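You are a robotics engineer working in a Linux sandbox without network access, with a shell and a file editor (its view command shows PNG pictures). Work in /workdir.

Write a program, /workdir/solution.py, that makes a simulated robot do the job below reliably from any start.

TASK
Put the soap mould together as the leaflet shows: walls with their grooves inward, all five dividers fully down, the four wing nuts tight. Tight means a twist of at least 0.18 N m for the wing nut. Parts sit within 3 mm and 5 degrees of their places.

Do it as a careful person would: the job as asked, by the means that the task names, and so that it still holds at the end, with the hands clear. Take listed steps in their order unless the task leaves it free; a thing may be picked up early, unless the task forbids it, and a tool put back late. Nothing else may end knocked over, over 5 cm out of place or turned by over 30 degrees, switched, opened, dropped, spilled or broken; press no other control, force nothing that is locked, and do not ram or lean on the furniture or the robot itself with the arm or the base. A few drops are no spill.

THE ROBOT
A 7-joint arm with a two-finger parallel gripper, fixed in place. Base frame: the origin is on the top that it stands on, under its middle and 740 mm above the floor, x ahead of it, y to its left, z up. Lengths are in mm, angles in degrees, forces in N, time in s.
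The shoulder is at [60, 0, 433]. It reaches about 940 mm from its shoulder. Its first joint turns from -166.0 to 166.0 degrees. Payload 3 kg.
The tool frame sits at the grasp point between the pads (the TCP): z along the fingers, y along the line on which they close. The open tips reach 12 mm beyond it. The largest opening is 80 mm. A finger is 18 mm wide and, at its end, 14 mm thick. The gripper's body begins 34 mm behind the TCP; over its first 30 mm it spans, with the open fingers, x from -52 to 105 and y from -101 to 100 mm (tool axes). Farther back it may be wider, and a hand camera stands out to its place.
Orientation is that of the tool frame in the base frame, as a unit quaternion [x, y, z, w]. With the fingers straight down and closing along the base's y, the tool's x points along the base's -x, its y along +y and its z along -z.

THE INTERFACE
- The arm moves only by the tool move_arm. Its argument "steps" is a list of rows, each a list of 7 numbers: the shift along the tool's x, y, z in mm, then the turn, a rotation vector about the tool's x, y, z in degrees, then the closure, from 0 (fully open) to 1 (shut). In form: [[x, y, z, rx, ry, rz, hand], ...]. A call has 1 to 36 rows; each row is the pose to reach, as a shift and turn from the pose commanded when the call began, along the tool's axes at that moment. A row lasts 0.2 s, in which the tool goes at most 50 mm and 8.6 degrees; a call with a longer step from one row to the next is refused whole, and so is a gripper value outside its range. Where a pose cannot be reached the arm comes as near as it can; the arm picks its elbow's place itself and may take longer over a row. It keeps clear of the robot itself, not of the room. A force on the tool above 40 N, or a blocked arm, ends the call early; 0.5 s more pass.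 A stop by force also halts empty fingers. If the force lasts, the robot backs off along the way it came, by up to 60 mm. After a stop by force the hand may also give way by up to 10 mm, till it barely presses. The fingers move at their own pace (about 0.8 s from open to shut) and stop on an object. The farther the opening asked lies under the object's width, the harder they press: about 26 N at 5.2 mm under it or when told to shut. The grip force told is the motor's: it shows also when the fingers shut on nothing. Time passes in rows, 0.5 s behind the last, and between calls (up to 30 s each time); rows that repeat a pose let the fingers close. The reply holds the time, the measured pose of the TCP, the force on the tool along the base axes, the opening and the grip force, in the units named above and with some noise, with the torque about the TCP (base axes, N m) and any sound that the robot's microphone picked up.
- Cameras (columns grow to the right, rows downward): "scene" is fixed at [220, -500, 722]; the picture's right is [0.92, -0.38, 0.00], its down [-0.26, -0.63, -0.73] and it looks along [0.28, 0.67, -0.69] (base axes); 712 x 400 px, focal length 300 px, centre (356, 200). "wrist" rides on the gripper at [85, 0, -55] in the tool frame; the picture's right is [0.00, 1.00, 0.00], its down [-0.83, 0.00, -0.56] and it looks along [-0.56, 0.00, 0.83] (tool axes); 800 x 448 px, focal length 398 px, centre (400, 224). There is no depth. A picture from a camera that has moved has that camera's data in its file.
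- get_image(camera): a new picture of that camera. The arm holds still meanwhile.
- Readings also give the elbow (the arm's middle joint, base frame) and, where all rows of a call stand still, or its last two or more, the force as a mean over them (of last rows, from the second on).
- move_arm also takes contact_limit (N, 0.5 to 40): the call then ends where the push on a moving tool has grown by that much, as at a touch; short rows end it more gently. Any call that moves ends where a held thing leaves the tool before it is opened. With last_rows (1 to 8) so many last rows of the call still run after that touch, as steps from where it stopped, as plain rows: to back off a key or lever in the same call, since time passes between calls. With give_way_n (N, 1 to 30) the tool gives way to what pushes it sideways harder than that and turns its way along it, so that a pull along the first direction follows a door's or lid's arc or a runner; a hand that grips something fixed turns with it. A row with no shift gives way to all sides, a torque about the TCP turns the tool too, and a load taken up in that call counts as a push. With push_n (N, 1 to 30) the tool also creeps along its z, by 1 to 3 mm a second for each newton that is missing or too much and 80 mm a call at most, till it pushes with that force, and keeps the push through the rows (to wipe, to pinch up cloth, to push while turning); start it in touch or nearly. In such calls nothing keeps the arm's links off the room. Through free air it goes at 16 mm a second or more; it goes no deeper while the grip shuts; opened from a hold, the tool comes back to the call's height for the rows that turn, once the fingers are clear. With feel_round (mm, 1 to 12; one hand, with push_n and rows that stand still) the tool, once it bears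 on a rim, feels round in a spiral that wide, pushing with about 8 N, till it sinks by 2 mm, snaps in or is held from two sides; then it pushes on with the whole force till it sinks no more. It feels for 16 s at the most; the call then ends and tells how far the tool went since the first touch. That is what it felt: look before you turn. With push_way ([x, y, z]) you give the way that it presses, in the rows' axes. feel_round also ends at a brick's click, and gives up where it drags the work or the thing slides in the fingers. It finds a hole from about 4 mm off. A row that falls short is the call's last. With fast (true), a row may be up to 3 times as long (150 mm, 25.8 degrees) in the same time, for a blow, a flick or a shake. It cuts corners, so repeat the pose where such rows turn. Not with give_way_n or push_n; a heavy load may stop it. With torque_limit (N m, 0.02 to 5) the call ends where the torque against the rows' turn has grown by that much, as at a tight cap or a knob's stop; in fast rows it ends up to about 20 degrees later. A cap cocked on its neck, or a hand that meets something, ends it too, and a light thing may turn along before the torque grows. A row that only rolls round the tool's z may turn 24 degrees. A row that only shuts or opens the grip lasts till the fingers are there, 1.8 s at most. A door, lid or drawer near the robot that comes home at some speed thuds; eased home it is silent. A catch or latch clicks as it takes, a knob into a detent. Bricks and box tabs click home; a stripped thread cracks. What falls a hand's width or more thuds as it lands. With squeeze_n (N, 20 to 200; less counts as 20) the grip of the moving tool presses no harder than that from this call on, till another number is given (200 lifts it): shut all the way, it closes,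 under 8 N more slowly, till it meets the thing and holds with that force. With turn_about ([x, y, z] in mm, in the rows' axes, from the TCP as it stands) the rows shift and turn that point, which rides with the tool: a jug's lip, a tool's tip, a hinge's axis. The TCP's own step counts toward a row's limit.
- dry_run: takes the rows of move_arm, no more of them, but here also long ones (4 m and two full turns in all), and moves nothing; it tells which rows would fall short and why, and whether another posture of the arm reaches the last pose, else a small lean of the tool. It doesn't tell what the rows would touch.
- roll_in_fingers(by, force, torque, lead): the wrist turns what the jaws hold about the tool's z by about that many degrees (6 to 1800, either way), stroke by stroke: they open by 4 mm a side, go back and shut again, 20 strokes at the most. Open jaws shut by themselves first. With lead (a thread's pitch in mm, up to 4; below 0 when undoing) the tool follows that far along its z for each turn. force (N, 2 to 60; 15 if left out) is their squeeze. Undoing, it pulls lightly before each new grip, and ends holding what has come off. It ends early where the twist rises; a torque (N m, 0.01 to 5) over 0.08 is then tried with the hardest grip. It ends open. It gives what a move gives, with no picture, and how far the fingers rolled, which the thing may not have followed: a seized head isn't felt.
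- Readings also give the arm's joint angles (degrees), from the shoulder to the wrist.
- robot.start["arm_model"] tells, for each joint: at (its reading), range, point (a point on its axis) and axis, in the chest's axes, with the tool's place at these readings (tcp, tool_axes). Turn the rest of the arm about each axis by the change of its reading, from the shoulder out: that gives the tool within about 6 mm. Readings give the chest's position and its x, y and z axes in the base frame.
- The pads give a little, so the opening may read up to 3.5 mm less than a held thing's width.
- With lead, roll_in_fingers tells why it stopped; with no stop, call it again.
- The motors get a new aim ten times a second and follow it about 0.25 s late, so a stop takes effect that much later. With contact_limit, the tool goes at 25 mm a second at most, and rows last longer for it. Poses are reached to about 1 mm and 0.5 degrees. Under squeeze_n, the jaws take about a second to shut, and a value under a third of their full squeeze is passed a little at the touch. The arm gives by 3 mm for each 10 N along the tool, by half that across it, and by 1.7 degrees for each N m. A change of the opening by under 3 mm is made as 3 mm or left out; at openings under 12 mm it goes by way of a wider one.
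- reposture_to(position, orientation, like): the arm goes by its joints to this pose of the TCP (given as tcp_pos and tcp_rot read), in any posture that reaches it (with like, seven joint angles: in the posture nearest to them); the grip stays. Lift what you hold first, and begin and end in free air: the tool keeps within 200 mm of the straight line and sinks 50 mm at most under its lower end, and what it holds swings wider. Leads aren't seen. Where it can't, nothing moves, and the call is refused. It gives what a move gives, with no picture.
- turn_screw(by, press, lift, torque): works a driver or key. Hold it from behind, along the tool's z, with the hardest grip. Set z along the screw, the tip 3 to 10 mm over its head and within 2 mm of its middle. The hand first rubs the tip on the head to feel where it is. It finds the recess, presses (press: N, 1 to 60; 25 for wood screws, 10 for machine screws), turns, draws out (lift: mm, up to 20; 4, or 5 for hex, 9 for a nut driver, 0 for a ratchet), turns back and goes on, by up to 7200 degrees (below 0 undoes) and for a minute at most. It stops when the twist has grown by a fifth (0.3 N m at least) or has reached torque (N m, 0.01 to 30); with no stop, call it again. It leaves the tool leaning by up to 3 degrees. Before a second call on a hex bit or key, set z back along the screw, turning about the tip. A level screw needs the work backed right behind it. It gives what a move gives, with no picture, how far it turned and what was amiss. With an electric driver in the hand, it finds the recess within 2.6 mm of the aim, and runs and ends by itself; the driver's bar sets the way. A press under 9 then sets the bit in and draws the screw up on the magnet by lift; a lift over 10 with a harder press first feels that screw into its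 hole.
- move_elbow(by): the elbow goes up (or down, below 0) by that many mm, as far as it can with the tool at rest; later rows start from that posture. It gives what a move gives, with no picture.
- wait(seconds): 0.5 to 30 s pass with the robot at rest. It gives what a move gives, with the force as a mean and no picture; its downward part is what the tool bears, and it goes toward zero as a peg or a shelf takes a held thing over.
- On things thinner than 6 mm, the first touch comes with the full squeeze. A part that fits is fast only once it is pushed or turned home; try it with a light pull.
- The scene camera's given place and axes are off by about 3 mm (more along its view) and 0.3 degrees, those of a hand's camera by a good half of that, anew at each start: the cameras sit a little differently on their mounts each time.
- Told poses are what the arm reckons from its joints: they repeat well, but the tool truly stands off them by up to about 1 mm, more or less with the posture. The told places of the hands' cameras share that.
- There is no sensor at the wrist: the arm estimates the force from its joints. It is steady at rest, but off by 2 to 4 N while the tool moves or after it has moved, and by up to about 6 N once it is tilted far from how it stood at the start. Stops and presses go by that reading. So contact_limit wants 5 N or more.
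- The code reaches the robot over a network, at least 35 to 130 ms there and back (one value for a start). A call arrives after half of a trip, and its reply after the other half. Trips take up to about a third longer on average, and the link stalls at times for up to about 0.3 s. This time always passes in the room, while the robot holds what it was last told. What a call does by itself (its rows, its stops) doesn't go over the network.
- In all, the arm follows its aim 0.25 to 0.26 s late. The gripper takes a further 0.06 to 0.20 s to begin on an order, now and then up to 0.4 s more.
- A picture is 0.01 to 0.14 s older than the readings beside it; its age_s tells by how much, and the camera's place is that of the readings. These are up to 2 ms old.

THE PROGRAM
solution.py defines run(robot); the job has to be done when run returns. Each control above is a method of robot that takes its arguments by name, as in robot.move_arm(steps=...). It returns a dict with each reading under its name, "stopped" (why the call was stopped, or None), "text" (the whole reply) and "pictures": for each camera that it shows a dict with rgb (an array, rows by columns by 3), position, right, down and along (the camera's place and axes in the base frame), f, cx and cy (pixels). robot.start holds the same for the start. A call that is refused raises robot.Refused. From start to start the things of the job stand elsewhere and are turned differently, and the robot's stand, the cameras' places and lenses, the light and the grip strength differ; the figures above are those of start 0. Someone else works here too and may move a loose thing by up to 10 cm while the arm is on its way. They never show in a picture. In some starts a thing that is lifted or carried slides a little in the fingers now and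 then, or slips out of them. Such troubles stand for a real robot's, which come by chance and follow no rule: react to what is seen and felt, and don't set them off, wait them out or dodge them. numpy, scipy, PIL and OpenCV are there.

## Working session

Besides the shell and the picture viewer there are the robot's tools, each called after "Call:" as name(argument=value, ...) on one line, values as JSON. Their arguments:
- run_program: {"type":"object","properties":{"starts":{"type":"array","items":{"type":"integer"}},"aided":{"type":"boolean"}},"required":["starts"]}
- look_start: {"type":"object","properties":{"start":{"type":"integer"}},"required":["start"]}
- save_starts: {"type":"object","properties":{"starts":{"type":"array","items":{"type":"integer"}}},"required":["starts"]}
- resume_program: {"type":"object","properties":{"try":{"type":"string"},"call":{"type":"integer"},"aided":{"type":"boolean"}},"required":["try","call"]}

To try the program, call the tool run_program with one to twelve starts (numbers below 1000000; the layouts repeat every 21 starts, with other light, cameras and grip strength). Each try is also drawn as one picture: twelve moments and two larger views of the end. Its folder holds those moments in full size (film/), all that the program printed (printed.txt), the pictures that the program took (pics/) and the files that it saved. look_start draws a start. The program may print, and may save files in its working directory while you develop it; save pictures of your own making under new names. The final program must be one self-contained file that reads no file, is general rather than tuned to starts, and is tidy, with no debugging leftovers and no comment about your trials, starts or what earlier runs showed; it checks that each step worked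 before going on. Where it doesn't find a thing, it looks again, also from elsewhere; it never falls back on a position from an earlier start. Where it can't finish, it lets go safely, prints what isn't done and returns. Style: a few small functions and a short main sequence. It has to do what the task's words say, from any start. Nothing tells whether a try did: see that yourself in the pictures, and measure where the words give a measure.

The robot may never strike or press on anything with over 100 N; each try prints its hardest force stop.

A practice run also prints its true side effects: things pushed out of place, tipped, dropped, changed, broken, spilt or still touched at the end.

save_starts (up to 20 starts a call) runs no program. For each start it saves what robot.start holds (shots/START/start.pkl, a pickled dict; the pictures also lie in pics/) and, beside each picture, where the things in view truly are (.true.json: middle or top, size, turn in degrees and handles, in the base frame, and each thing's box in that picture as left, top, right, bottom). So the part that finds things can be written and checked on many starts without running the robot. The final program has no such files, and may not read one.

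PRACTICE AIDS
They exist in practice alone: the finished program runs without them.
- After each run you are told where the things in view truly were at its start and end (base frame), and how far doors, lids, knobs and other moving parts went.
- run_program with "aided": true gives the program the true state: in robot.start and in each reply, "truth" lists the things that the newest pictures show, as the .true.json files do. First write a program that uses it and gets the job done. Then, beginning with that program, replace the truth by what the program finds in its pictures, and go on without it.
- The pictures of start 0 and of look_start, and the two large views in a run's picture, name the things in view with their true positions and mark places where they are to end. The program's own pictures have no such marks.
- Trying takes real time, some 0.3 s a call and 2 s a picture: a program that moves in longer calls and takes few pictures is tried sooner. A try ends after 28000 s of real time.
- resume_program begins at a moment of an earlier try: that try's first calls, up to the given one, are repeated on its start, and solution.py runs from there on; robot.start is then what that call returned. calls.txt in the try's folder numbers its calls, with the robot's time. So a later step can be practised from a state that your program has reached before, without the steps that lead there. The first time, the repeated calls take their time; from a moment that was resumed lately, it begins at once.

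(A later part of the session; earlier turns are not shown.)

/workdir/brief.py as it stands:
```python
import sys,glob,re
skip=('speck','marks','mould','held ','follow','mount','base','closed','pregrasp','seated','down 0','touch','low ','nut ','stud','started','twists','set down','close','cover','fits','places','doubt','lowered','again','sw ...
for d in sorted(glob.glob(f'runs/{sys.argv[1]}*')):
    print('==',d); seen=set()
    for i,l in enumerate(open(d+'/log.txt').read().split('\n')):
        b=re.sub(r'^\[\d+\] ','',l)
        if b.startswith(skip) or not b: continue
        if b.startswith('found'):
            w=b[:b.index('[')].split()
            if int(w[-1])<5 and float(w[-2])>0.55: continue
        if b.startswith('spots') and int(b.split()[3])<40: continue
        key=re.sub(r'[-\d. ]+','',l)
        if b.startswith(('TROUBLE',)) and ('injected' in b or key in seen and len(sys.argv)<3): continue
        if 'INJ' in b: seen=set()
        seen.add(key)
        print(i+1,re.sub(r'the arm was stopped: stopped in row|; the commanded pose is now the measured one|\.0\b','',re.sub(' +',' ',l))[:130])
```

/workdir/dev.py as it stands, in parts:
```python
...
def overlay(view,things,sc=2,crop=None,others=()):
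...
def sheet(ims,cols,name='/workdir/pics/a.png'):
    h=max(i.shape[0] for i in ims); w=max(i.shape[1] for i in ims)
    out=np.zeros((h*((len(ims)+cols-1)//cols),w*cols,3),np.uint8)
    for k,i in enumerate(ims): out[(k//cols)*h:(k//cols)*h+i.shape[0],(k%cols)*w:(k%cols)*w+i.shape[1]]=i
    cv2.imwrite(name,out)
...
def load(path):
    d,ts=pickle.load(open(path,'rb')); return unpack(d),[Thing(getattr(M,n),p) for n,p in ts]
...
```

```bash
cd /workdir; sed -i "s/'close','cover',/'close','cover','fits','places','doubt',/; s/if b.startswith('found'):/if b.startswith('found'):/" brief.py; python brief.py 049 | cut -c1-110
```

```text
== runs/049_start0
11 found long wall 0.22 0.62 5 [375. 91. 21.]
39 INJECTED end wall 10.01 -1.00 -1.66
41 REPOSTURE [ 132. 29.1 -150.4 144.5 0.1 93. -25.1] [-15.73 -25.1 0. 144.42 -8.4 93.82 -13.39]
57 [18] fallen end wall 90 [-187. -15. 18.]
72 hold 2 [-15. 0. 22.5] 57.00 25.00 [ -15.23 7.49 22.5 -30.1 110.03 -110.03]
75 pinched 44.80 25.80
77 place [ 60. 137. 66.] [-1. -0. 0.] 59.47
80 TROUBLE place  3: the force on the tool passed its limit at 77 N (the readings are from after the stop) 359
95 [32] fallen end wall 90 [ 60. 137. 66.]
100 hold 2 [-35. 0. 22.5] 57.00 0.04 [-39.8 0. 22.5 69.29 69.28 69.28]
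103 pinched 45.10 26.30
105 place [ 90. 137. 66.] [-1. 0. -0.] 0.19
120 INJECTED long divider 15.92 5.95 -9.64
145 TROUBLE place  4: the held thing left the tool 692.80 [668.2 -80.2 169.3] 0.00
157 [54] fallen long divider 79 [159. 34. 17.]
164 nudge True [-82.86 -12.88 24.58] 14.00 [54.25 58.8 0.01]
165 nudged None [ 53.95 59.16 -10.26] [-1.6, -1.1, 2.8]
177 [59] fallen long divider 74 [172. 66. 13.]
182 hold 0 [24. 0. 53.] 34.00 5.36 [ 24.19 -5.18 55. -84.4 -84.4 -58.08]
185 pinched 27.00 25.60
198 [65] fallen long divider 90 [163. 65. 10.]
203 hold 2 [72. 0. 22.] 56.00 5.00 [ 72.02 -5.56 22.01 0.4 -127.1 -127.1 ]
206 pinched 42.90 25.70
208 place [240. 162. 1.5] [-0. -1. -0.] 0.46
211 hold 0 [24. 0. 53.] 34.00 45.00 [ 24. -13.47 55. -100.83 100.83 41.78]
214 pinched 26.70 26.30
216 place [210. 137. 30.5] [-0. -0. 1.] 45.29
231 INJECTED cross divider 13.00 5.50 0.37
243 [83] fallen cross divider 13 [-181. 12. 41.]
278 final [0.71 0.66 0.79 0.75 0.75 0.76 0.74 0.83 0.79 0.77]
== runs/049_start10
39 INJECTED end wall 10.09 4.47 -2.82
57 [18] fallen end wall 95 [-192. -13. 18.]
72 hold 2 [-15. 0. 22.5] 63.60 30.43 [ -16.32 7.48 21.65 -23.44 99.09 -103.68]
75 pinched 14.80 0.10
77 TROUBLE place a part has slipped in the fingers 340.00 [322.2 186.9 135.3] 0.00
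91 [31] fallen end wall 107 [-198. -13. 13.]
96 hold 2 [-35. 0. 22.5] 57.00 17.39 [ -32.09 8.58 19.96 -14.35 112.64 -129.46]
99 pinched 44.40 42.20
101 place [-60. 137. 66.] [-1. 0. -0.] 77.82
104 TROUBLE place  9: the arm was blocked (forearm on something outside) 514.00 [457.2 237.6 236.6] 24.40
105 REPOSTURE [-120. 22.6 150. 140.5 7.8 87.9 32.3] [ 27.67 -19.15 -0. 139.97 15.36 90.18 23.47]
120 [39] fallen end wall 90 [-60. 137. 66.]
125 hold 1 (-35, 0, 37) 20.00 0.21 [-39.8 0.02 37. 127.28 0. 127.27]
128 pinched 8.00 42.00
130 place [-60. 137. 66.] [-1. 0. -0.] 0.23
132 TROUBLE place  3: the force on the tool passed its limit at 146 N (the readings are from after the stop) 6
147 [46] fallen end wall 90 [-60. 137. 66.]
152 hold 1 (-35, 0, 37) 20.00 0.22 [ -39.8 0.02 36.99 -127.16 0. -127.4 ]
155 pinched 8.00 41.80
157 place [-60. 137. 66.] [-1. 0. -0.] 0.12
174 [53] fallen end wall 90 [-59. 137. 65.]
179 hold 1 (-35, 0, 37) 20.00 0.19 [-39.8 0.02 37. 127.22 0. 127.33]
182 pinched 8.00 41.80
184 place [-60. 137. 66.] [-1. 0. -0.] 0.44
203 [60] fallen end wall 90 [-59. 137. 65.]
208 hold 1 (-35, 0, 37) 20.00 0.15 [ -39.8 0.01 37. -127.24 0. -127.32]
211 pinched 8.00 41.70
213 place [-60. 137. 66.] [-1. 0. -0.] 0.25
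== runs/049_start13
19 INJECTED long wall 10.12 -0.58 9.99
41 [6] fallen long wall 27 [297. 28. 24.]
50 [13] fallen long wall 0 [358. -0. 23.]
56 TROUBLE place the arm was stop 268.30 [791.9 224.2 64.7] 66.90
75 [19] fallen long wall 90 [312. 28. 9.]
82 [24] fallen long wall 0 [358. -1. 23.]
97 hold 2 [-84. 0. 22.5] 57.00 35.00 [-84.99 -7.79 22.56 33.75 107.34 107.34]
100 pinched 45.00 30.50
102 place [-30. 137. 122.] [-1. -0. -0.] 53.18
107 TROUBLE place a part is not where it was 505.10 [407.6 440.2 154.1] 33.80
110 found cross divider 0.77 0.60 7 [-256. 57. 32.]
123 [40] fallen long wall 101 [-120. 102. 36.]
128 hold 2 [36. 0. 22.5] 57.00 46.08 [ 36.63 7.39 20.69 -33.43 -107.58 107.58]
131 pinched 45.00 31.30
133 place [-30. 137. 122.] [ 1. 0. -0.] 55.16
148 down 1 stopped in row 4 [ 6.19 0. -57.33 0. 0.27 0.29] [-0.1, 1.1, -3.3]
152 down 2 stopped in row 6 [ 5.81 -0.45 -52.58 0.08 -0.08 0.23] [-1.3, 0.9, -2.9]
156 down 3 stopped in row 1 [-0.54 0.26 -1.21 0.09 0.39 0.32] [1.4, 0.3, -1.4]
160 INJECTED end wall -16.14 6.05 -5.20
162 REPOSTURE [-119.4 22.5 149.5 140.1 7.5 88.2 32.8] [ 27.85 -19.03 -0. 139.55 15.1 90.44 23.76]
177 [61] fallen cross divider 2 [-253. 18. 32.]
184 [66] fallen end wall 41 [-205. 4. 24.]
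191 TROUBLE place a part is not where it was 876.00 [329.1 278.5 128.8] 32.90
207 [73] fallen cross divider 4 [-254. 17. 31.]
214 [78] fallen end wall 139 [-205. 4. 23.]
229 nudge False [-85.99 -5.26 3.97] 0.00 [-44. 0.05 0.02]
230 nudged None [-44.3 0.07 0.76] [2.1, 1.6, -5]
234 found cross divider 0.82 0.60 5 [-254. 16. 32.]
248 [91] fallen long divider 0 [174. 28. 31.]
250 TROUBLE place a place cannot be looked at 1155.80 [660.3 330. 252.6] 80.00
254 found cross divider 0.81 0.62 5 [-254. 16. 32.]
268 [98] fallen long divider 0 [174. 28. 31.]
274 found cross divider 0.81 0.61 5 [-254. 16. 32.]
286 [103] fallen long divider 0 [174. 29. 31.]
292 found cross divider 0.82 0.61 5 [-254. 16. 32.]
306 [108] fallen long divider 0 [174. 28. 31.]
== runs/049_start17
19 INJECTED long wall 21.91 -0.26 1.59
37 [6] fallen long wall 73 [246. 33. 15.]
52 hold 2 [108. 0. 22.5] 57.00 10.47 [108.5 5.13 24.1 97.93 -3.7 -4.26]
55 pinched 46.50 25.80
57 place [ -0. 137. 122.] [ 1. -0. -0.] 50.52
59 TROUBLE place there is no free spot for the long wall 261.20 [552.1 279.5 357.3] 44.90
60 STILL HELD
77 [21] fallen long wall 98 [ 0. 141. 21.]
82 hold 2 [-12. 0. 22.5] 57.00 35.82 [-12.41 7.6 21.31 87.67 23.95 23.95]
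85 pinched 45.10 26.00
87 place [ -0. 137. 122.] [-1. -0. 0.] 59.52
102 INJECTED end wall 21.96 -7.26 11.37
123 TROUBLE place the arm was stop 622.90 [310.7 65.7 50.9] 24.60
124 REPOSTURE [ 150.9 20.4 -136.1 134.2 19. 95.8 4.6] [ 18.24 -14.47 -0. 134.9 10.21 92.37 15.79]
139 [41] fallen end wall 91 [-186. -25. 18.]
154 hold 2 [-15. 0. 22.5] 57.00 15.01 [ -14.67 6.79 22.44 -21.18 116. -116. ]
157 pinched 44.60 25.60
159 place [-120. 137. 66.] [-1. -0. 0.] 69.50
162 hold 2 [-35. 0. 22.5] 57.00 0.01 [-39.8 -0. 22.5 69.28 69.29 69.29]
165 pinched 45.10 26.40
167 place [ 0. 137. 66.] [-1. 0. -0.] 0.62
182 INJECTED long divider 13.09 9.01 7.29
217 INJECTED cross divider 15.28 -0.27 13.92
229 [78] fallen cross divider 5 [-255. 67. 30.]
236 [83] fallen cross divider 31 [-224. 54. 27.]
251 hold 1 (0, 0, 50) 15.00 5.04 [ 0.01 -0.42 54.74 -0. -179.88 -0. ]
254 pinched 3.00 26.40
256 place [-150. 162. 30.5] [-0. 0. 1.] 0.16
271 TROUBLE place a part is not where it was 1327.10 [324.3 261.5 146.1] 19.10
280 [105] fallen cross divider 67 [-223. 57. 13.]
285 nudge True [-56.05 -14.11 39.96] 14.00 [-31.16 73.68 0.01]
286 nudged stopped in row 5 [-0.82 3.42 -7.77] [0.5, 0.1, -0.6]
296 [110] fallen cross divider 67 [-223. 58. 13.]
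302 nudge True [56.05 14.05 40.1 ] 14.00 [-14.29 31.95 0. ]
303 nudged stopped in row 5 [-0.72 4.21 -7.86] [0.2, 0.3, 1]
313 [115] fallen cross divider 67 [-223. 58. 13.]
318 nudge True [56.07 15.15 40.53] 36.00 [-33.31 72.74 0.01]
319 nudged stopped in row 5 [-0.94 5.02 -9.36] [1, -1.5, 0.2]
== runs/049_start4
39 INJECTED end wall 19.60 -9.09 4.48
60 TROUBLE place a end wall is missing or cannot be gripped 250.20 [344.3 161.2 210.6] 80.10
96 [26] fallen end wall 41 [-216. -59. 20.]
101 hold 1 (35, 0, 37) 20.00 10.13 [ 36.56 -0.17 43.16 -179.39 -0. -14.75]
104 pinched 7.30 38.60
106 place [ 30. 137. 22.5] [0. 0. 1.] 10.08
121 TROUBLE place a part is not where it was 574.20 [414.2 11.5 126.6] 49.00
136 [42] fallen end wall 65 [-217. -62. 13.]
141 nudge True [ 56.11 -14.17 28.63] 14.00 [-40. 0.57 0. ]
142 nudged stopped in row 1 [-37.09 0.66 -1.15] [0, 0.9, -2.3]
157 [47] fallen end wall 65 [-217. -62. 13.]
162 nudge True [ 56.13 -16.97 30.04] 27.00 [-39.98 1.12 0. ]
163 nudged None [-39.99 1.66 -10.66] [0.3, 3, -2.6]
177 [52] fallen end wall 90 [-232. -62. 14.]
182 hold 2 [-35. 0. 22.5] 57.00 20.00 [-35.05 -7.22 22.45 -87.99 22.22 -22.22]
185 pinched 44.40 38.60
187 place [ 0. 137. 66.] [-1. -0. 0.] 61.63
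202 INJECTED long divider 17.11 6.32 10.08
216 [67] fallen long divider 40 [139. 37. 24.]
244 INJECTED cross divider -5.64 7.70 -11.71
256 [86] fallen cross divider 90 [-181. 30. 17.]
282 hold 2 (0, 0, 30.5) 73.00 10.00 [ 2.07 -6.01 30.49 -89.95 3.66 -3.66]
285 pinched 59.80 39.10
287 place [240. 37. 1.5] [ 0. -1. 0.] 4.56
290 hold 0 (0, 0, 53) 34.00 45.00 [ 0. -14.11 55. -100.84 100.84 41.76]
293 pinched 26.50 39.10
295 place [-30. 162. 30.5] [-0. -0. 1.] 45.37
300 TROUBLE place  7: the held thing left the tool 1470.30 [361.8 373.2 168.2] 0.00
== runs/049_start8
4 found cross divider 0.81 0.53 1 [-254. 13. 34.]
5 found cross divider 0.77 0.52 0 [-254. 103. 33.]
9 found end wall 0.82 0.52 1 [-254. -35. 26.]
19 INJECTED long wall 14.25 4.98 4.14
37 [6] fallen long wall 107 [246. 21. 15.]
52 hold 2 [-108. 0. 22.5] 63.60 38.31 [-108.01 12.84 18.65 90.68 33.64 16.1 ]
55 pinched 47.30 30.90
57 place [ -0. 137. 122.] [-1. 0. -0.] 53.99
72 down 1 stopped in row 1 [-0.42 -0.23 0.24 -0.01 0.06 0.11] [-1.4, -0.2, 0.3]
76 INJECTED end wall 6.57 9.12 -12.18
97 [29] fallen cross divider 5 [-255. 15. 30.]
104 [34] fallen end wall 54 [-193. -6. 27.]
119 nudge False [-87.28 6.31 26.74] 0.00 [-34. -0.33 0. ]
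120 nudged None [-34.02 -0.07 -0.37] [0.3, -0.6, 0.8]
124 found cross divider 0.83 0.70 5 [-255. 15. 32.]
133 TROUBLE place a place cannot be looked at 577.50 [444.6 282. 210.6] 79.90
137 found cross divider 0.83 0.67 5 [-255. 15. 31.]
149 found cross divider 0.82 0.68 5 [-255. 15. 32.]
151 found long divider 0.58 0.71 5 [216. 26. 31.]
163 found cross divider 0.82 0.68 5 [-255. 15. 32.]
165 found long divider 0.57 0.69 5 [216. 26. 31.]
174 found cross divider 0.82 0.69 5 [-255. 15. 32.]
189 found cross divider 0.83 0.70 5 [-255. 15. 32.]
201 [45] fallen end wall 57 [-200. -4. 15.]
206 TROUBLE place a end wall is missing or cannot be gripped 943.50 [268.3 272.2 234.3] 79.90
```

```bash
cd /workdir; sed -n '190p;240,250p;260,270p' runs/049_start13/log.txt | grep -v close | cut -c1-150; sed -n '129,133p;143,146p' runs/049_start8/log.txt | cut -c1-150; python - <<'EOF'
from dev import *
ims=[]
for d,k in (('049_start13',66),('049_start13',67),('049_start17',110)):
    v,ts=load(glob.glob(f'runs/{d}/v{k:03d}_*')[0]); ims.append(overlay(v,ts[-1:],1 if k==67 else 2,440,others=ts[:-1]))
sheet(ims,3)
EOF
```

```text
[68] again 0.27 [-1.03  0.3   1.52 -0.19 -0.34 -1.31]
places long divider 46 2 [array([175.,  28.,  31.]), array([180.,  99.,  24.])]
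fits [(0.51, 0.12, 0, 174.0, 28.0, 31.0), (0.51, 0.12, 0, 174.0, 28.0, 31.0), (0.51, 0.12, 0, 174.0, 29.0, 31.0), (0.51, 0.12, 0, 174.0, 28.0, 31.0)]
[91] fallen long divider 0 [174.  28.  31.]
places end wall 599 1 [array([-367., -161.,   24.]), array([-228.,   -0.,   24.])]
TROUBLE place a place cannot be looked at 1155.80 [660.3 330.  252.6] 80.00
places long divider 45 2 [array([174.,  28.,  31.]), array([180., 102.,  24.])]
fits [(0.51, 0.12, 0, 174.0, 28.0, 31.0), (0.51, 0.12, 0, 174.0, 29.0, 31.0), (0.51, 0.12, 0, 174.0, 28.0, 31.0), (0.51, 0.12, 0, 174.0, 28.0, 31.0)]
[98] fallen long divider 0 [174.  28.  31.]
places end wall 599 1 [array([-367., -161.,   24.]), array([-228.,   -0.,   24.])]
TROUBLE place a place cannot be looked at 1261.00 [660.  332.8 252. ] 80.00
doubt end wall 0.01 0.63 12 [-359.  -46.   23.]
doubt end wall 0.01 0.62 12 [-359.  -36.   21.]
mount [-0.06 -1.58  1.    0.11 -0.15  0.18] [500.13 195.67  28.    -0.06   0.02   0.06]
places end wall 599 4 [array([-359.,  -46.,   23.]), array([-186.,   -6.,   24.])]
TROUBLE place a place cannot be looked at 577.50 [444.6 282.  210.6] 79.90
mount [-0.06 -1.57  1.    0.11 -0.16  0.17] [500.28 195.58  28.    -0.05   0.02   0.11]
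places end wall 599 3 [array([-358.,  -46.,   23.]), array([-186.,   -6.,   24.])]
TROUBLE place a place cannot be looked at 639.70 [444.6 281.2 210.6] 79.90
follow 0.65 [500.22 194.89  27.33   0.15   0.07  -0.12]
```

View /workdir/pics/a.png

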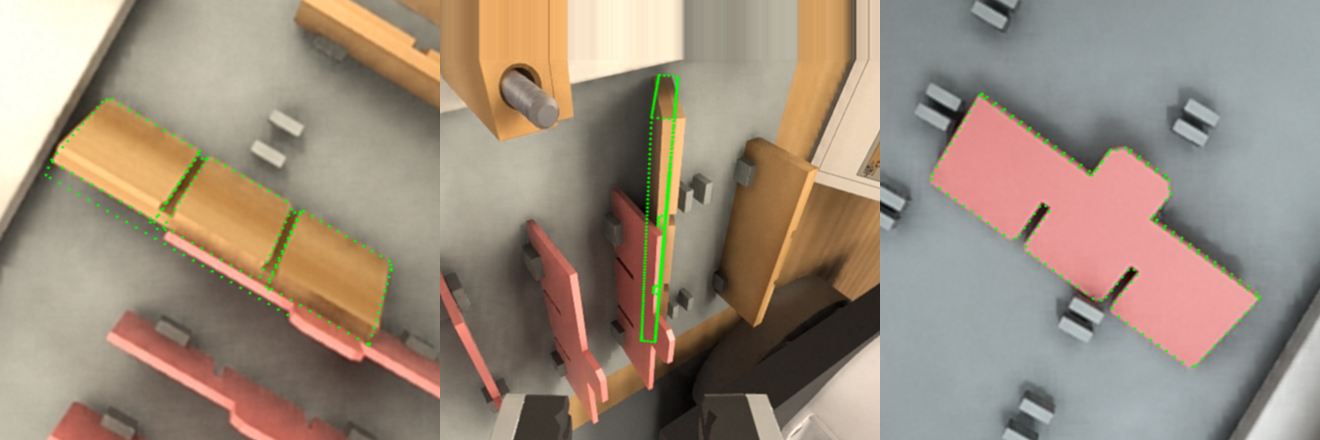

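```bash
cd /workdir; ls; wc -l src/*.py; cat ed.py
```

```text
__pycache__
brief.py
build.py
cal11.pkl
callof.py
dev.py
e1.py
e10.py
e2.py
e3.py
e4.py
e5.py
e6.py
e7.py
e8.py
e9.py
ed.py
geo
geo.pkl
good_034.py
lib0.py
m11.pkl
m19.pkl
mont.py
mould.py
nut117.pkl
nut99.pkl
nuts11.pkl
o1.txt
o2.txt
pics
plot.py
rect.py
runs
scen_drop.py
scen_walls.py
shots
show.py
solution.py
src
src_035
src_037
src_046
src_048
start0
stub.py
summ.py
summ2.py
summ3.py
surveys.py
t1.py
t10.py
t11.py
t12.py
t13.py
t14.py
t15.py
t16.py
t17.py
t18.py
t19.py
t2.py
t20.py
t21.py
t22.py
t23.py
t24.py
t25.py
t26.py
t27.py
t28.py
t3.py
t30.py
t31.py
t32.py
t33.py
t34.py
t35.py
t36.py
t37.py
t38.py
t39.py
t4.py
t40.py
t41.py
t42.py
t43.py
t44.py
t45.py
t46.py
t47.py
t48.py
t49.py
t5.py
t50.py
t51.py
t52.py
t53.py
t54.py
t55.py
t56.py
t57.py
t6.py
t7.py
t8.py
t9.py
tidy.py
watch.sh
watch.txt
   262 src/a_geometry.py
   164 src/b_vision.py
   206 src/c_arm.py
   148 src/d_find.py
   185 src/e_bench.py
   178 src/ee_survey.py
    96 src/ef_handle.py
   193 src/f_parts.py
   188 src/ff_fallen.py
   295 src/g_nuts.py
    78 src/h_main.py
  1993 total
def sub(f,a,b):
    s=open('/workdir/src/'+f).read(); assert s.count(a)==1,(f,a,s.count(a)); open('/workdir/src/'+f,'w').write(s.replace(a,b))
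def func(f,name,new):
    import re
    s=open('/workdir/src/'+f).read()
    m=re.search(r'^(def|class) '+name+r'\b.*?(?=^\S|\Z)',s[:0]+s,flags=re.S|re.M) 
    start=m.start(); n=re.search(r'\n\n\n(?=\S)',s[start:]); end=start+n.start() if n else len(s.rstrip('\n'))
    open('/workdir/src/'+f,'w').write(s[:start]+new.strip('\n')+s[end:])
```

```bash
cd /workdir; cat src/a_geometry.py src/c_arm.py
```

```text
"""Puts the soap mould together: long walls, end walls, long dividers, cross dividers, wing nuts.

Lengths are in mm and angles in degrees; poses are 4 x 4 matrices in the robot's base frame.
Every part is found and measured by fitting the edges of its model to the hand camera's pictures.
"""
import itertools

import cv2
import numpy as np
from numpy.linalg import inv, norm
from scipy import fft, ndimage
from scipy.spatial import ConvexHull
from scipy.spatial.transform import Rotation


class Trouble(Exception):
    """A step did not work."""


# ---------------------------------------------------------------- poses

def shift(x=0.0, y=0.0, z=0.0):
    pose = np.eye(4)
    pose[:3, 3] = x, y, z
    return pose


def turn(x=0.0, y=0.0, z=0.0):
    pose = np.eye(4)
    pose[:3, :3] = Rotation.from_rotvec([x, y, z], degrees=True).as_matrix()
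    return pose


def twist(row):
    """The pose for a shift and a rotation vector."""
    return shift(*row[:3]) @ turn(*row[3:6])


def as_row(pose):
    return np.r_[pose[:3, 3], Rotation.from_matrix(pose[:3, :3]).as_rotvec(degrees=True)]


def carry(pose, points):
    return np.asarray(points, float) @ pose[:3, :3].T + pose[:3, 3]


def heading(pose):
    return np.degrees(np.arctan2(pose[1, 0], pose[0, 0]))


def tilt(pose):
    return np.degrees(np.arccos(np.clip(pose[2, 2], -1, 1)))


def wrap(angle):
    return (angle + 180) % 360 - 180


def unit(vectors):
    return vectors / np.maximum(norm(vectors, axis=-1, keepdims=True), 1e-9)


# ---------------------------------------------------------------- models

def box(xs, ys, zs):
    return np.array(list(itertools.product(xs, ys, zs)), float)


def ring(x, y, z, radius, count=12):
    angles = np.linspace(0, 2 * np.pi, count + 1)
    return np.c_[x + radius * np.cos(angles), y + radius * np.sin(angles), np.full(count + 1, z)]


def layer(outline, axis, level):
    return np.insert(np.array(outline + outline[:1], float), axis, level, axis=1)


def prism(near, far):
    """The edges of a prism between two closed outlines."""
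    return [near, far] + [np.array(pair) for pair in zip(near[:-1], far[:-1])]


def dotted(lines, spacing):
    """Points along the lines, their tangents, and the widest spacing at which each is still kept."""
    points, tangents, ranks = [np.zeros((0, 3))], [np.zeros((0, 3))], [np.zeros(0)]
    for line in lines:
        for a, b in zip(line[:-1], line[1:]):
            steps = np.arange(int(norm(b - a) / spacing + 0.6))
            points.append(a + (b - a) * (steps[:, None] + 0.5) / max(len(steps), 1))
            tangents.append(np.tile(unit(b - a), (len(steps), 1)))
            offsets = steps - len(steps) // 2
            ranks.append(np.where(offsets, (offsets & -offsets) * spacing, 2 * norm(b - a)))
    return np.vstack(points), np.vstack(tangents), np.concatenate(ranks)


class Shape:
    """Edges that a picture may show, convex solids that hide them, and upright round pieces.

    Its marks are the shape with only those edges that tell how it sits between the fingers.
    """

    def __init__(self, lines, solids, rounds=(), spacing=3.0, marks=None):
        self.points, self.tangents, _ = dotted(lines, spacing)
        self.dots = dotted(lines, 0.5)
        self.faces = [np.unique(ConvexHull(solid).equations.round(5), axis=0) for solid in solids]
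        self.solids, self.corners = solids, np.vstack(solids)
        self.middle = (self.corners.min(0) + self.corners.max(0)) / 2
        self.rounds, self.spacing = rounds, spacing
        scatter = self.middle + np.ptp(self.corners, axis=0) * (np.arange(80)[:, None] * (0.819, 0.671, 0.55) % 1 - 0.5)
        self.body = scatter[self.depth(scatter) < 0]
        self.probes = np.vstack([self.points, self.corners, self.body])
        self.marks = Shape(marks, solids, spacing=0.5) if marks else self

    def outline(self, eye):
        """Points and tangents on the edges, with the flanks of the round pieces as seen from eye."""
        kept = self.dots[2] > np.maximum(norm(self.dots[0] - eye, axis=1) * self.spacing / 400, 0.1)
        points, tangents = [self.dots[0][kept]], [self.dots[1][kept]]
        for x, y, (z0, r0), (z1, r1) in self.rounds:
            away = eye[:2] - (x, y)
            reach = (r0 + (r1 - r0) * (eye[2] - z0) / (z1 - z0)) / max(norm(away), 1e-6)
            if abs(reach) >= 1:
                continue
            for side in (-1, 1):
                angle = np.arctan2(away[1], away[0]) + side * np.arccos(reach)
                a, b = (np.array([x + r * np.cos(angle), y + r * np.sin(angle), z]) for z, r in ((z0, r0), (z1, r1)))
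                share = np.arange(0.5, (z1 - z0) / self.spacing) * self.spacing / (z1 - z0)
                points.append(a + share[:, None] * (b - a))
                tangents.append(np.tile(unit(b - a), (len(share), 1)))
        return np.vstack(points), np.vstack(tangents)

    def hides(self, points, eye, skin=0.15):
        """For each point: does the line from it to eye pass through the shape?"""
        hidden = np.zeros(len(points), bool)
        for faces in self.faces:
            depth = points @ faces[:, :3].T + faces[:, 3] + skin
            rate = (eye - points) @ faces[:, :3].T
            cut = -depth / np.where(abs(rate) < 1e-9, 1e-9, rate)
            enter = np.where(rate < -1e-9, cut, 0).max(1).clip(0)
            leave = np.where(rate >= -1e-9, cut, 1).min(1).clip(None, 1)
            hidden |= enter < leave
        return hidden

    def depth(self, points):
        """For each point: about how far it lies outside the shape (below 0: inside)."""
        return np.min([(points @ faces[:, :3].T + faces[:, 3]).max(1) for faces in self.faces], axis=0)


BOARD_TOP, BASE_HEIGHT, WALL_HEIGHT, STUD_HEIGHT, TAB_TOP = 8.0, 20.0, 45.0, 59.0, 61.0
STUD_X, STUD_Y, WALL_Y, END_X, LONG_Y, CROSS_X = 112.0, 74.0, 72.0, 98.5, 21.5, 48.0
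STUDS = [(x, y) for x in (STUD_X, -STUD_X) for y in (STUD_Y, -STUD_Y)]


def base_shape():
    """The origin is the middle of the plate's top; its rounded rim shows a little lower."""
    rim = [(-131, -91), (131, -91), (131, 91), (-131, 91)]
    lines = [layer(rim, 2, -1.4)] + [ring(x, y, STUD_HEIGHT, 2.2, 8) for x, y in STUDS]
    solids = [box((-131, 131), (-91, 91), (-BASE_HEIGHT, -1.4))]
    solids += [np.vstack([ring(x, y, z, 2.9, 8) for z in (0, STUD_HEIGHT - 1)]) for x, y in STUDS]
    return Shape(lines, solids, [(x, y, (0, 3.0), (STUD_HEIGHT - 1, 3.0)) for x, y in STUDS])


def wall_shape(length, thickness, depth, grooves, holes=(), lead=0):
    """The origin is under the middle; the grooves, as (x, width), open toward +y."""
    front, floor, end = thickness / 2, thickness / 2 - depth, length / 2

    def plan(flare):
        corners = [(end, front), (end, -front), (-end, -front), (-end, front)]
        for x, width in grooves:
            half = width / 2 + flare
            corners += [(x - half, front), (x - half, floor), (x + half, floor), (x + half, front)]
        return corners

    lines = prism(layer(plan(0), 2, 0), layer(plan(0), 2, WALL_HEIGHT))
    lines[1] = layer(plan(1), 2, WALL_HEIGHT)
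    for upright in lines[2:6]:
        upright[0, 2] = lead
    corners = lines[0][:4]
    tapered, raised = corners - corners * (lead / length, 0, 0), corners + (0, 0, lead)
    lines[0] = np.vstack([tapered[0], raised[:2], tapered[1:3], raised[2:], tapered[3], lines[0][4:-1], tapered[0]])
    lines += [ring(x, y, z, 4.0, 8) for x, y in holes for z in (0, WALL_HEIGHT)]
    lands = [-end] + [x + side * width / 2 for x, width in grooves for side in (-1, 1)] + [end]
    solids = [box((-end, end), (-front, floor), (0, WALL_HEIGHT))]
    solids += [box(lands[k:k + 2], (floor - 1, front), (0, WALL_HEIGHT)) for k in range(0, len(lands), 2)]
    return Shape(lines, solids)


def divider_shape(length, tabs, top_slots=(), bottom_slots=()):
    """The origin is under the middle."""
    end, top = length / 2, 44.0
    slot = [(-3.5, 0), (-2, 3), (-2, 22), (2, 22), (2, 3), (3.5, 0)]
    lower = [[(x + dx, dz) for dx, dz in slot] for x in bottom_slots]
    upper = [[(x - dx, top - dz) for dx, dz in slot] for x in top_slots]
    upper += [[(x + 14, top), (x + 14, TAB_TOP - 4), (x + 10, TAB_TOP), (x - 10, TAB_TOP),
               (x - 14, TAB_TOP - 4), (x - 14, top)] for x in tabs]
    outline = [(-end, top), (-end, 3), (1.5 - end, 0), *sum(lower, []), (end - 1.5, 0), (end, 3), (end, top)]
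    outline += sum(sorted(upper, reverse=True), [])
    lands = [-end] + [x + side * 2 for x in top_slots for side in (-1, 1)] + [end]
    solids = [box((-end, end), (-1.5, 1.5), (0, top / 2))]
    solids += [box(lands[k:k + 2], (-1.5, 1.5), (top / 2 - 1, top)) for k in range(0, len(lands), 2)]
    solids += [box((x - 14, x + 14), (-1.5, 1.5), (top - 1, TAB_TOP)) for x in tabs]
    lines = prism(layer(outline, 1, -1.5), layer(outline, 1, 1.5))
    return Shape(lines, solids, marks=lines[2:])


def nut_shape():
    """The origin is under the boss; the wings spread along x."""
    wing = [(6.6, 1.4), (11.1, 3.0), (16.0, 10.9), (15.5, 16.1), (10.9, 17.0), (5.3, 9.4)]
    lines = [ring(0, 0, 0, 6.9, 24), ring(0, 0, 9.1, 5.5, 20), ring(0, 0, 0, 3.8, 14), ring(0, 0, 9.1, 3.1, 12)]
    solids = [np.vstack([ring(0, 0, 0, 6.9, 16), ring(0, 0, 9.1, 5.5, 16)])]
    for side in (-1, 1):
        faces = [layer([(side * x, z) for x, z in wing], 1, y) for y in (-1.5, 1.5)]
        lines += prism(*faces)
        solids.append(np.vstack(faces))
    return Shape(lines, solids, [(0, 0, (0, 6.9), (9.1, 5.5))], spacing=1.5)


def finger_shape(side):
    """In the tool's axes, from the face of the pad."""
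    def slab(x, ys, zs):
        return box((-x, x), side * np.array(ys), zs)
    lines = [np.array([(8.55, side * y, z) for y, z in ((1, 9.65), (9.4, 9.65), (9.4, -5.3), (2, -5.3))]),
             np.array([(-7.95, side * y, -5.85) for y in (2, 7)])]
    stem = np.vstack([slab(8, (8, 14), (-4,)), slab(10.5, (8, 26), (-34,))])
    return Shape(lines, [slab(7.9, (0, 14), (-5.3, 9.65)) + (0.3, 0, 0), stem], spacing=1.0)


BASE = base_shape()
LONG_WALL = wall_shape(244, 18, 4, [(-END_X, 9), (-CROSS_X, 4), (0, 4), (CROSS_X, 4), (END_X, 9)],
                       [(x, WALL_Y - STUD_Y) for x in (-STUD_X, STUD_X)])
END_WALL = wall_shape(132, 8, 3, [(-LONG_Y, 4), (LONG_Y, 4)], lead=3)
LONG_DIVIDER = divider_shape(194, (-24, 24), top_slots=(-CROSS_X, 0, CROSS_X))
CROSS_DIVIDER = divider_shape(132, (0,), bottom_slots=(-LONG_Y, LONG_Y))
NUT = nut_shape()
FINGERS = {side: finger_shape(side) for side in (-1, 1)}


class Thing:
    """A shape at a pose."""

    def __init__(self, shape, pose):
        self.shape, self.pose, self.bounded, self.extent = shape, pose, None, None

    @property
    def middle(self):
        return carry(self.pose, self.shape.middle)

    @property
    def bounds(self):
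        """The lowest and the highest corner of its bounding box."""
        if self.bounded is not self.pose:
            corners = carry(self.pose, self.shape.corners)
            self.bounded, self.extent = self.pose, np.array([corners.min(0), corners.max(0)])
        return self.extent

    def may_hide(self, points, eye):
        """Does its bounding box meet that of the lines from the points to eye, up to its own height?"""
        low, high = self.bounds + [[-2], [2]]
        share = ((high[2] - points[:, 2:]) / np.maximum(eye[2] - points[:, 2:], 1e-6)).clip(0, 1)
        ends = np.vstack([points, points + share * (eye - points)])
        return (ends.min(0) < high).all() and (ends.max(0) > low).all()


# ---------------------------------------------------------------- the arm

DOWN = turn(y=180)
SHOULDER = np.array([60.0, 0.0])
CRUISE = 135.0


def bearing(point):
    """The direction from the arm's first axis to a point."""
    return np.degrees(np.arctan2(point[1] - SHOULDER[1], point[0] - SHOULDER[0]))


def between(first, last, share):
    row = as_row(inv(first) @ last)
    return first @ twist(row * share)


def gap(first, last):
    """How far two poses are apart, a degree counting as 2 mm."""
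    return norm(as_row(inv(first) @ last) * (1, 1, 1, 2, 2, 2))


def lifted(pose, height):
    return shift(z=max(height - pose[2, 3], 0)) @ pose


def straight(first, last, step=45.0):
    """Poses on the straight way, a row apart."""
    row = as_row(inv(first) @ last)
    count = int(max(norm(row[:3]) / step, norm(row[3:]) / 8.0)) + 1
    return [between(first, last, (k + 1) / count) for k in range(count)]


def spiral(attempt):
    """A small shift, another for each attempt and farther out each time."""
    return shift(*0.5 * np.sqrt(attempt) * np.array([np.cos(2.4 * attempt), np.sin(2.4 * attempt)]))


class Chain:
    """The arm's kinematics."""

    def __init__(self, start):
        model = start["arm_model"]
        chest = shift(*start["chest position"])
        chest[:3, :3] = np.array(start["chest axes"]).T
        self.known, (self.low, self.high) = np.array(model["at"]), np.array(model["range"], float).T
        self.low[4], self.high[4] = -115, 115  # the wrist is never flipped over
        self.points, self.axes = carry(chest, model["point"]), unit(np.array(model["axis"]) @ chest[:3, :3].T)
        self.tool = shift(*model["tcp"])
        self.tool[:3, :3] = Rotation.from_matrix(np.array(model["tool_axes"]).T).as_matrix()
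        self.tool = chest @ self.tool

    def forward(self, joints):
        """The tool's pose, and a point on each joint's axis with its direction."""
        turns = Rotation.from_rotvec(self.axes * (joints - self.known)[:, None], degrees=True).as_matrix()
        links = np.tile(np.eye(4), (8, 1, 1))
        links[1:, :3, :3], links[1:, :3, 3] = turns, self.points - np.einsum("kij,kj->ki", turns, self.points)
        for k in range(1, 8):
            links[k] = links[k - 1] @ links[k]
        axes = np.einsum("kij,kj->ki", links[:7, :3, :3], self.axes)
        points = np.einsum("kij,kj->ki", links[:7, :3, :3], self.points) + links[:7, :3, 3]
        return links[7] @ self.tool, points, axes

    def may_reach(self, goal):
        """A quick test: can the wrist's middle be near enough to the shoulder?"""
        away = carry(inv(goal), self.points[0]) + (0, 0, 210)
        return np.hypot(np.hypot(*away[:2]) - 88, away[2]) < 722

    def solve(self, goal, near=None, margin=3.0):
        """Joint angles for a pose with the elbow up, or None."""
        if near is None:
            yaw = np.degrees(np.arctan2(-goal[1, 0] - goal[0, 1], goal[1, 1] - goal[0, 0]))
            middle = (self.low[6] + self.high[6]) / 2
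            side = bearing(carry(goal, (0, 0, -200)))
            near = np.array([side, 20, 0, 110, 0, 50, wrap(side - yaw - middle) + middle])
        joints = np.clip(near, self.low + margin, self.high - margin)
        for _ in range(40):
            tool, points, axes = self.forward(joints)
            miss = np.r_[goal[:3, 3] - tool[:3, 3], 200 * Rotation.from_matrix(goal[:3, :3] @ tool[:3, :3].T).as_rotvec()]
            if norm(miss) < 0.3 and abs(joints[2]) < 0.5:
                return joints
            rates = np.vstack([np.cross(axes, tool[:3, 3] - points).T, 200 * axes.T, 200 * np.eye(7)[2]])
            miss = np.r_[miss, -200 * np.radians(joints[2])]
            change = np.degrees(rates.T @ np.linalg.solve(rates @ rates.T + 60 * np.eye(7), miss))
            joints = np.clip(joints + change * min(1, 20 / abs(change).max()), self.low + margin, self.high - margin)
        return None


class Arm:
    """Moves the robot, takes its pictures and keeps its latest readings."""

    def __init__(self, robot):
        self.robot, self.chain, self.closure, self.shunned = robot, Chain(robot.start), 0.0, []
        self.note(robot.start)
        self.told_mount = self.mount = inv(self.pose) @ camera_pose(robot.start["pictures"]["wrist"])

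    def note(self, reply, aim=None):
        """Keeps a reply's readings, and the aim from which the next rows will count."""
        self.pose = shift(*reply["tcp_pos"])
        self.pose[:3, :3] = Rotation.from_quat(reply["tcp_rot"]).as_matrix()
        self.joints, self.opening, self.reply = np.array(reply["joint angles"]), reply["opening"], reply
        lost = aim is None or reply["stopped"] or gap(aim, self.pose) > 2.5
        self.aim = self.pose if lost else between(aim, self.pose, 0.25)
        return reply["stopped"]

    def follow(self, poses, **options):
        """Goes through the poses; returns why it stopped early, or None."""
        while poses:
            poses = straight(self.aim, poses[0]) + poses[1:]
            rows, poses = [as_row(inv(self.aim) @ pose).round(1) for pose in poses[:20]], poses[20:]
            reply = self.robot.move_arm(steps=[[*map(float, row), self.closure] for row in rows], **options)
            if self.note(reply, self.aim @ twist(rows[-1])):
                return reply["stopped"]
        return None

    def line(self, goal, step=45.0, **options):
        return self.follow(straight(self.aim, goal, step), **options)

    def go(self, *goals, step=45.0, **options):
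        """Goes straight from goal to goal, and has to arrive."""
        poses = [pose for first, last in zip((self.aim, *goals), goals) for pose in straight(first, last, step)]
        self.checked(self.follow(poses, **options))
        if gap(self.pose, goals[-1]) > 5:
            self.checked(self.line(goals[-1], step, **options))
        if gap(self.pose, goals[-1]) > 5:
            self.shunned.append(goals[-1])
            raise Trouble("the arm fell short of a pose")

    def jaws(self, opening, **options):
        self.closure = round(float(np.clip(1 - opening / 80, 0, 1)), 2)
        return self.follow([self.aim], **options)

    def arc(self, goal):
        """Poses on the way that turns all joints evenly, never below its ends, and the joint angles at its end."""
        last = self.chain.solve(goal)
        if last is None:
            raise Trouble("a pose is out of reach")
        first = self.chain.solve(self.aim, self.joints)
        first = self.joints if first is None else first
        ends, poses = [self.chain.forward(joints)[0] for joints in (first, last)], [self.aim]
        count, hop = int(abs(last - first).max()) + 1, min(20, gap(self.aim, goal) / 15)
        for share in np.arange(1, count + 1) / count:
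            pose = self.chain.forward(first + (last - first) * share)[0]
            pose = pose @ between(inv(ends[0]) @ self.aim, inv(ends[1]) @ goal, share)
            pose[2, 3] = self.aim[2, 3] + (goal[2, 3] - self.aim[2, 3]) * share + hop * np.sin(np.pi * share)
            row = as_row(inv(poses[-1]) @ pose)
            if share == 1 or max(norm(row[:3]) / 30, norm(row[3:]) / 6.0) > 1:
                poses += straight(poses[-1], pose)
        return poses[1:], last

    def raise_elbow(self, joints):
        if self.reply["elbow"][2] < self.chain.forward(joints)[1][3, 2] - 5:
            self.note(self.robot.move_elbow(by=200), self.aim)

    def travel(self, goal, cruise=CRUISE):
        """Up, across and down to goal; high in the air, an awkward posture is changed for a good one."""
        if self.aim[2, 3] < cruise - 5:
            self.checked(self.line(lifted(self.aim, cruise)))
        above = lifted(goal, cruise)
        poses, joints = self.arc(above)
        self.checked(self.follow(poses))
        self.raise_elbow(joints)
        if abs(self.joints - joints).max() > 60 and min(self.pose[2, 3], above[2, 3]) > 350:
            log("REPOSTURE", self.joints, joints)
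            self.note(self.robot.reposture_to(position=above[:3, 3].tolist(), like=joints.tolist(),
                                              orientation=Rotation.from_matrix(above[:3, :3]).as_quat().tolist()))
        if gap(self.pose, goal) > 2.5:
            self.go(goal)

    def settle(self, goal, reach=0.0, tolerance=0.35):
        """Comes to goal afresh until points reach mm along the tool's x are that close to their places."""
        for attempt in range(12):
            aside = np.array([1.3, 1.4, 0, 0.6, 0.7, 0.8]) * np.cos(attempt * np.arange(2, 8))
            self.go(goal @ twist(aside) @ shift(z=-2), goal)
            ends = [(reach, 0, 35), (-reach, 0, 35)]
            if abs(carry(self.pose, ends) - carry(goal, ends))[:, :2].max() < tolerance * (1 + attempt / 12):
                break

    @staticmethod
    def checked(stopped):
        if stopped:
            raise Trouble(f"the arm was stopped: {stopped}")

    def look(self):
        picture = self.robot.get_image(camera="wrist")["pictures"]["wrist"]
        tool = camera_pose(picture) @ inv(self.told_mount)
        tool[:3, 3] = self.pose[:3, 3]
        return View(picture, tool, self.mount, self.opening)

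    def facing(self, target, distance, yaw, lean=0.0):
        """The tool's pose for a picture of target; lean is the line of sight's angle from the vertical."""
        camera = shift(*target) @ turn(z=yaw) @ DOWN @ turn(y=-lean) @ turn(z=90) @ shift(z=-distance)
        return camera @ inv(self.mount)

    def overlook(self):
        picture = self.robot.get_image(camera="scene")["pictures"]["scene"]
        return View(picture, camera_pose(picture), np.eye(4), None)

    def reaches(self, *poses):
        """Can the tool go through these poses in one posture?"""
        joints = None
        for pose in poses:
            joints = self.chain.solve(pose, joints)
            if joints is None or any(gap(pose, other) < 30 for other in self.shunned):
                return False
        return True
```

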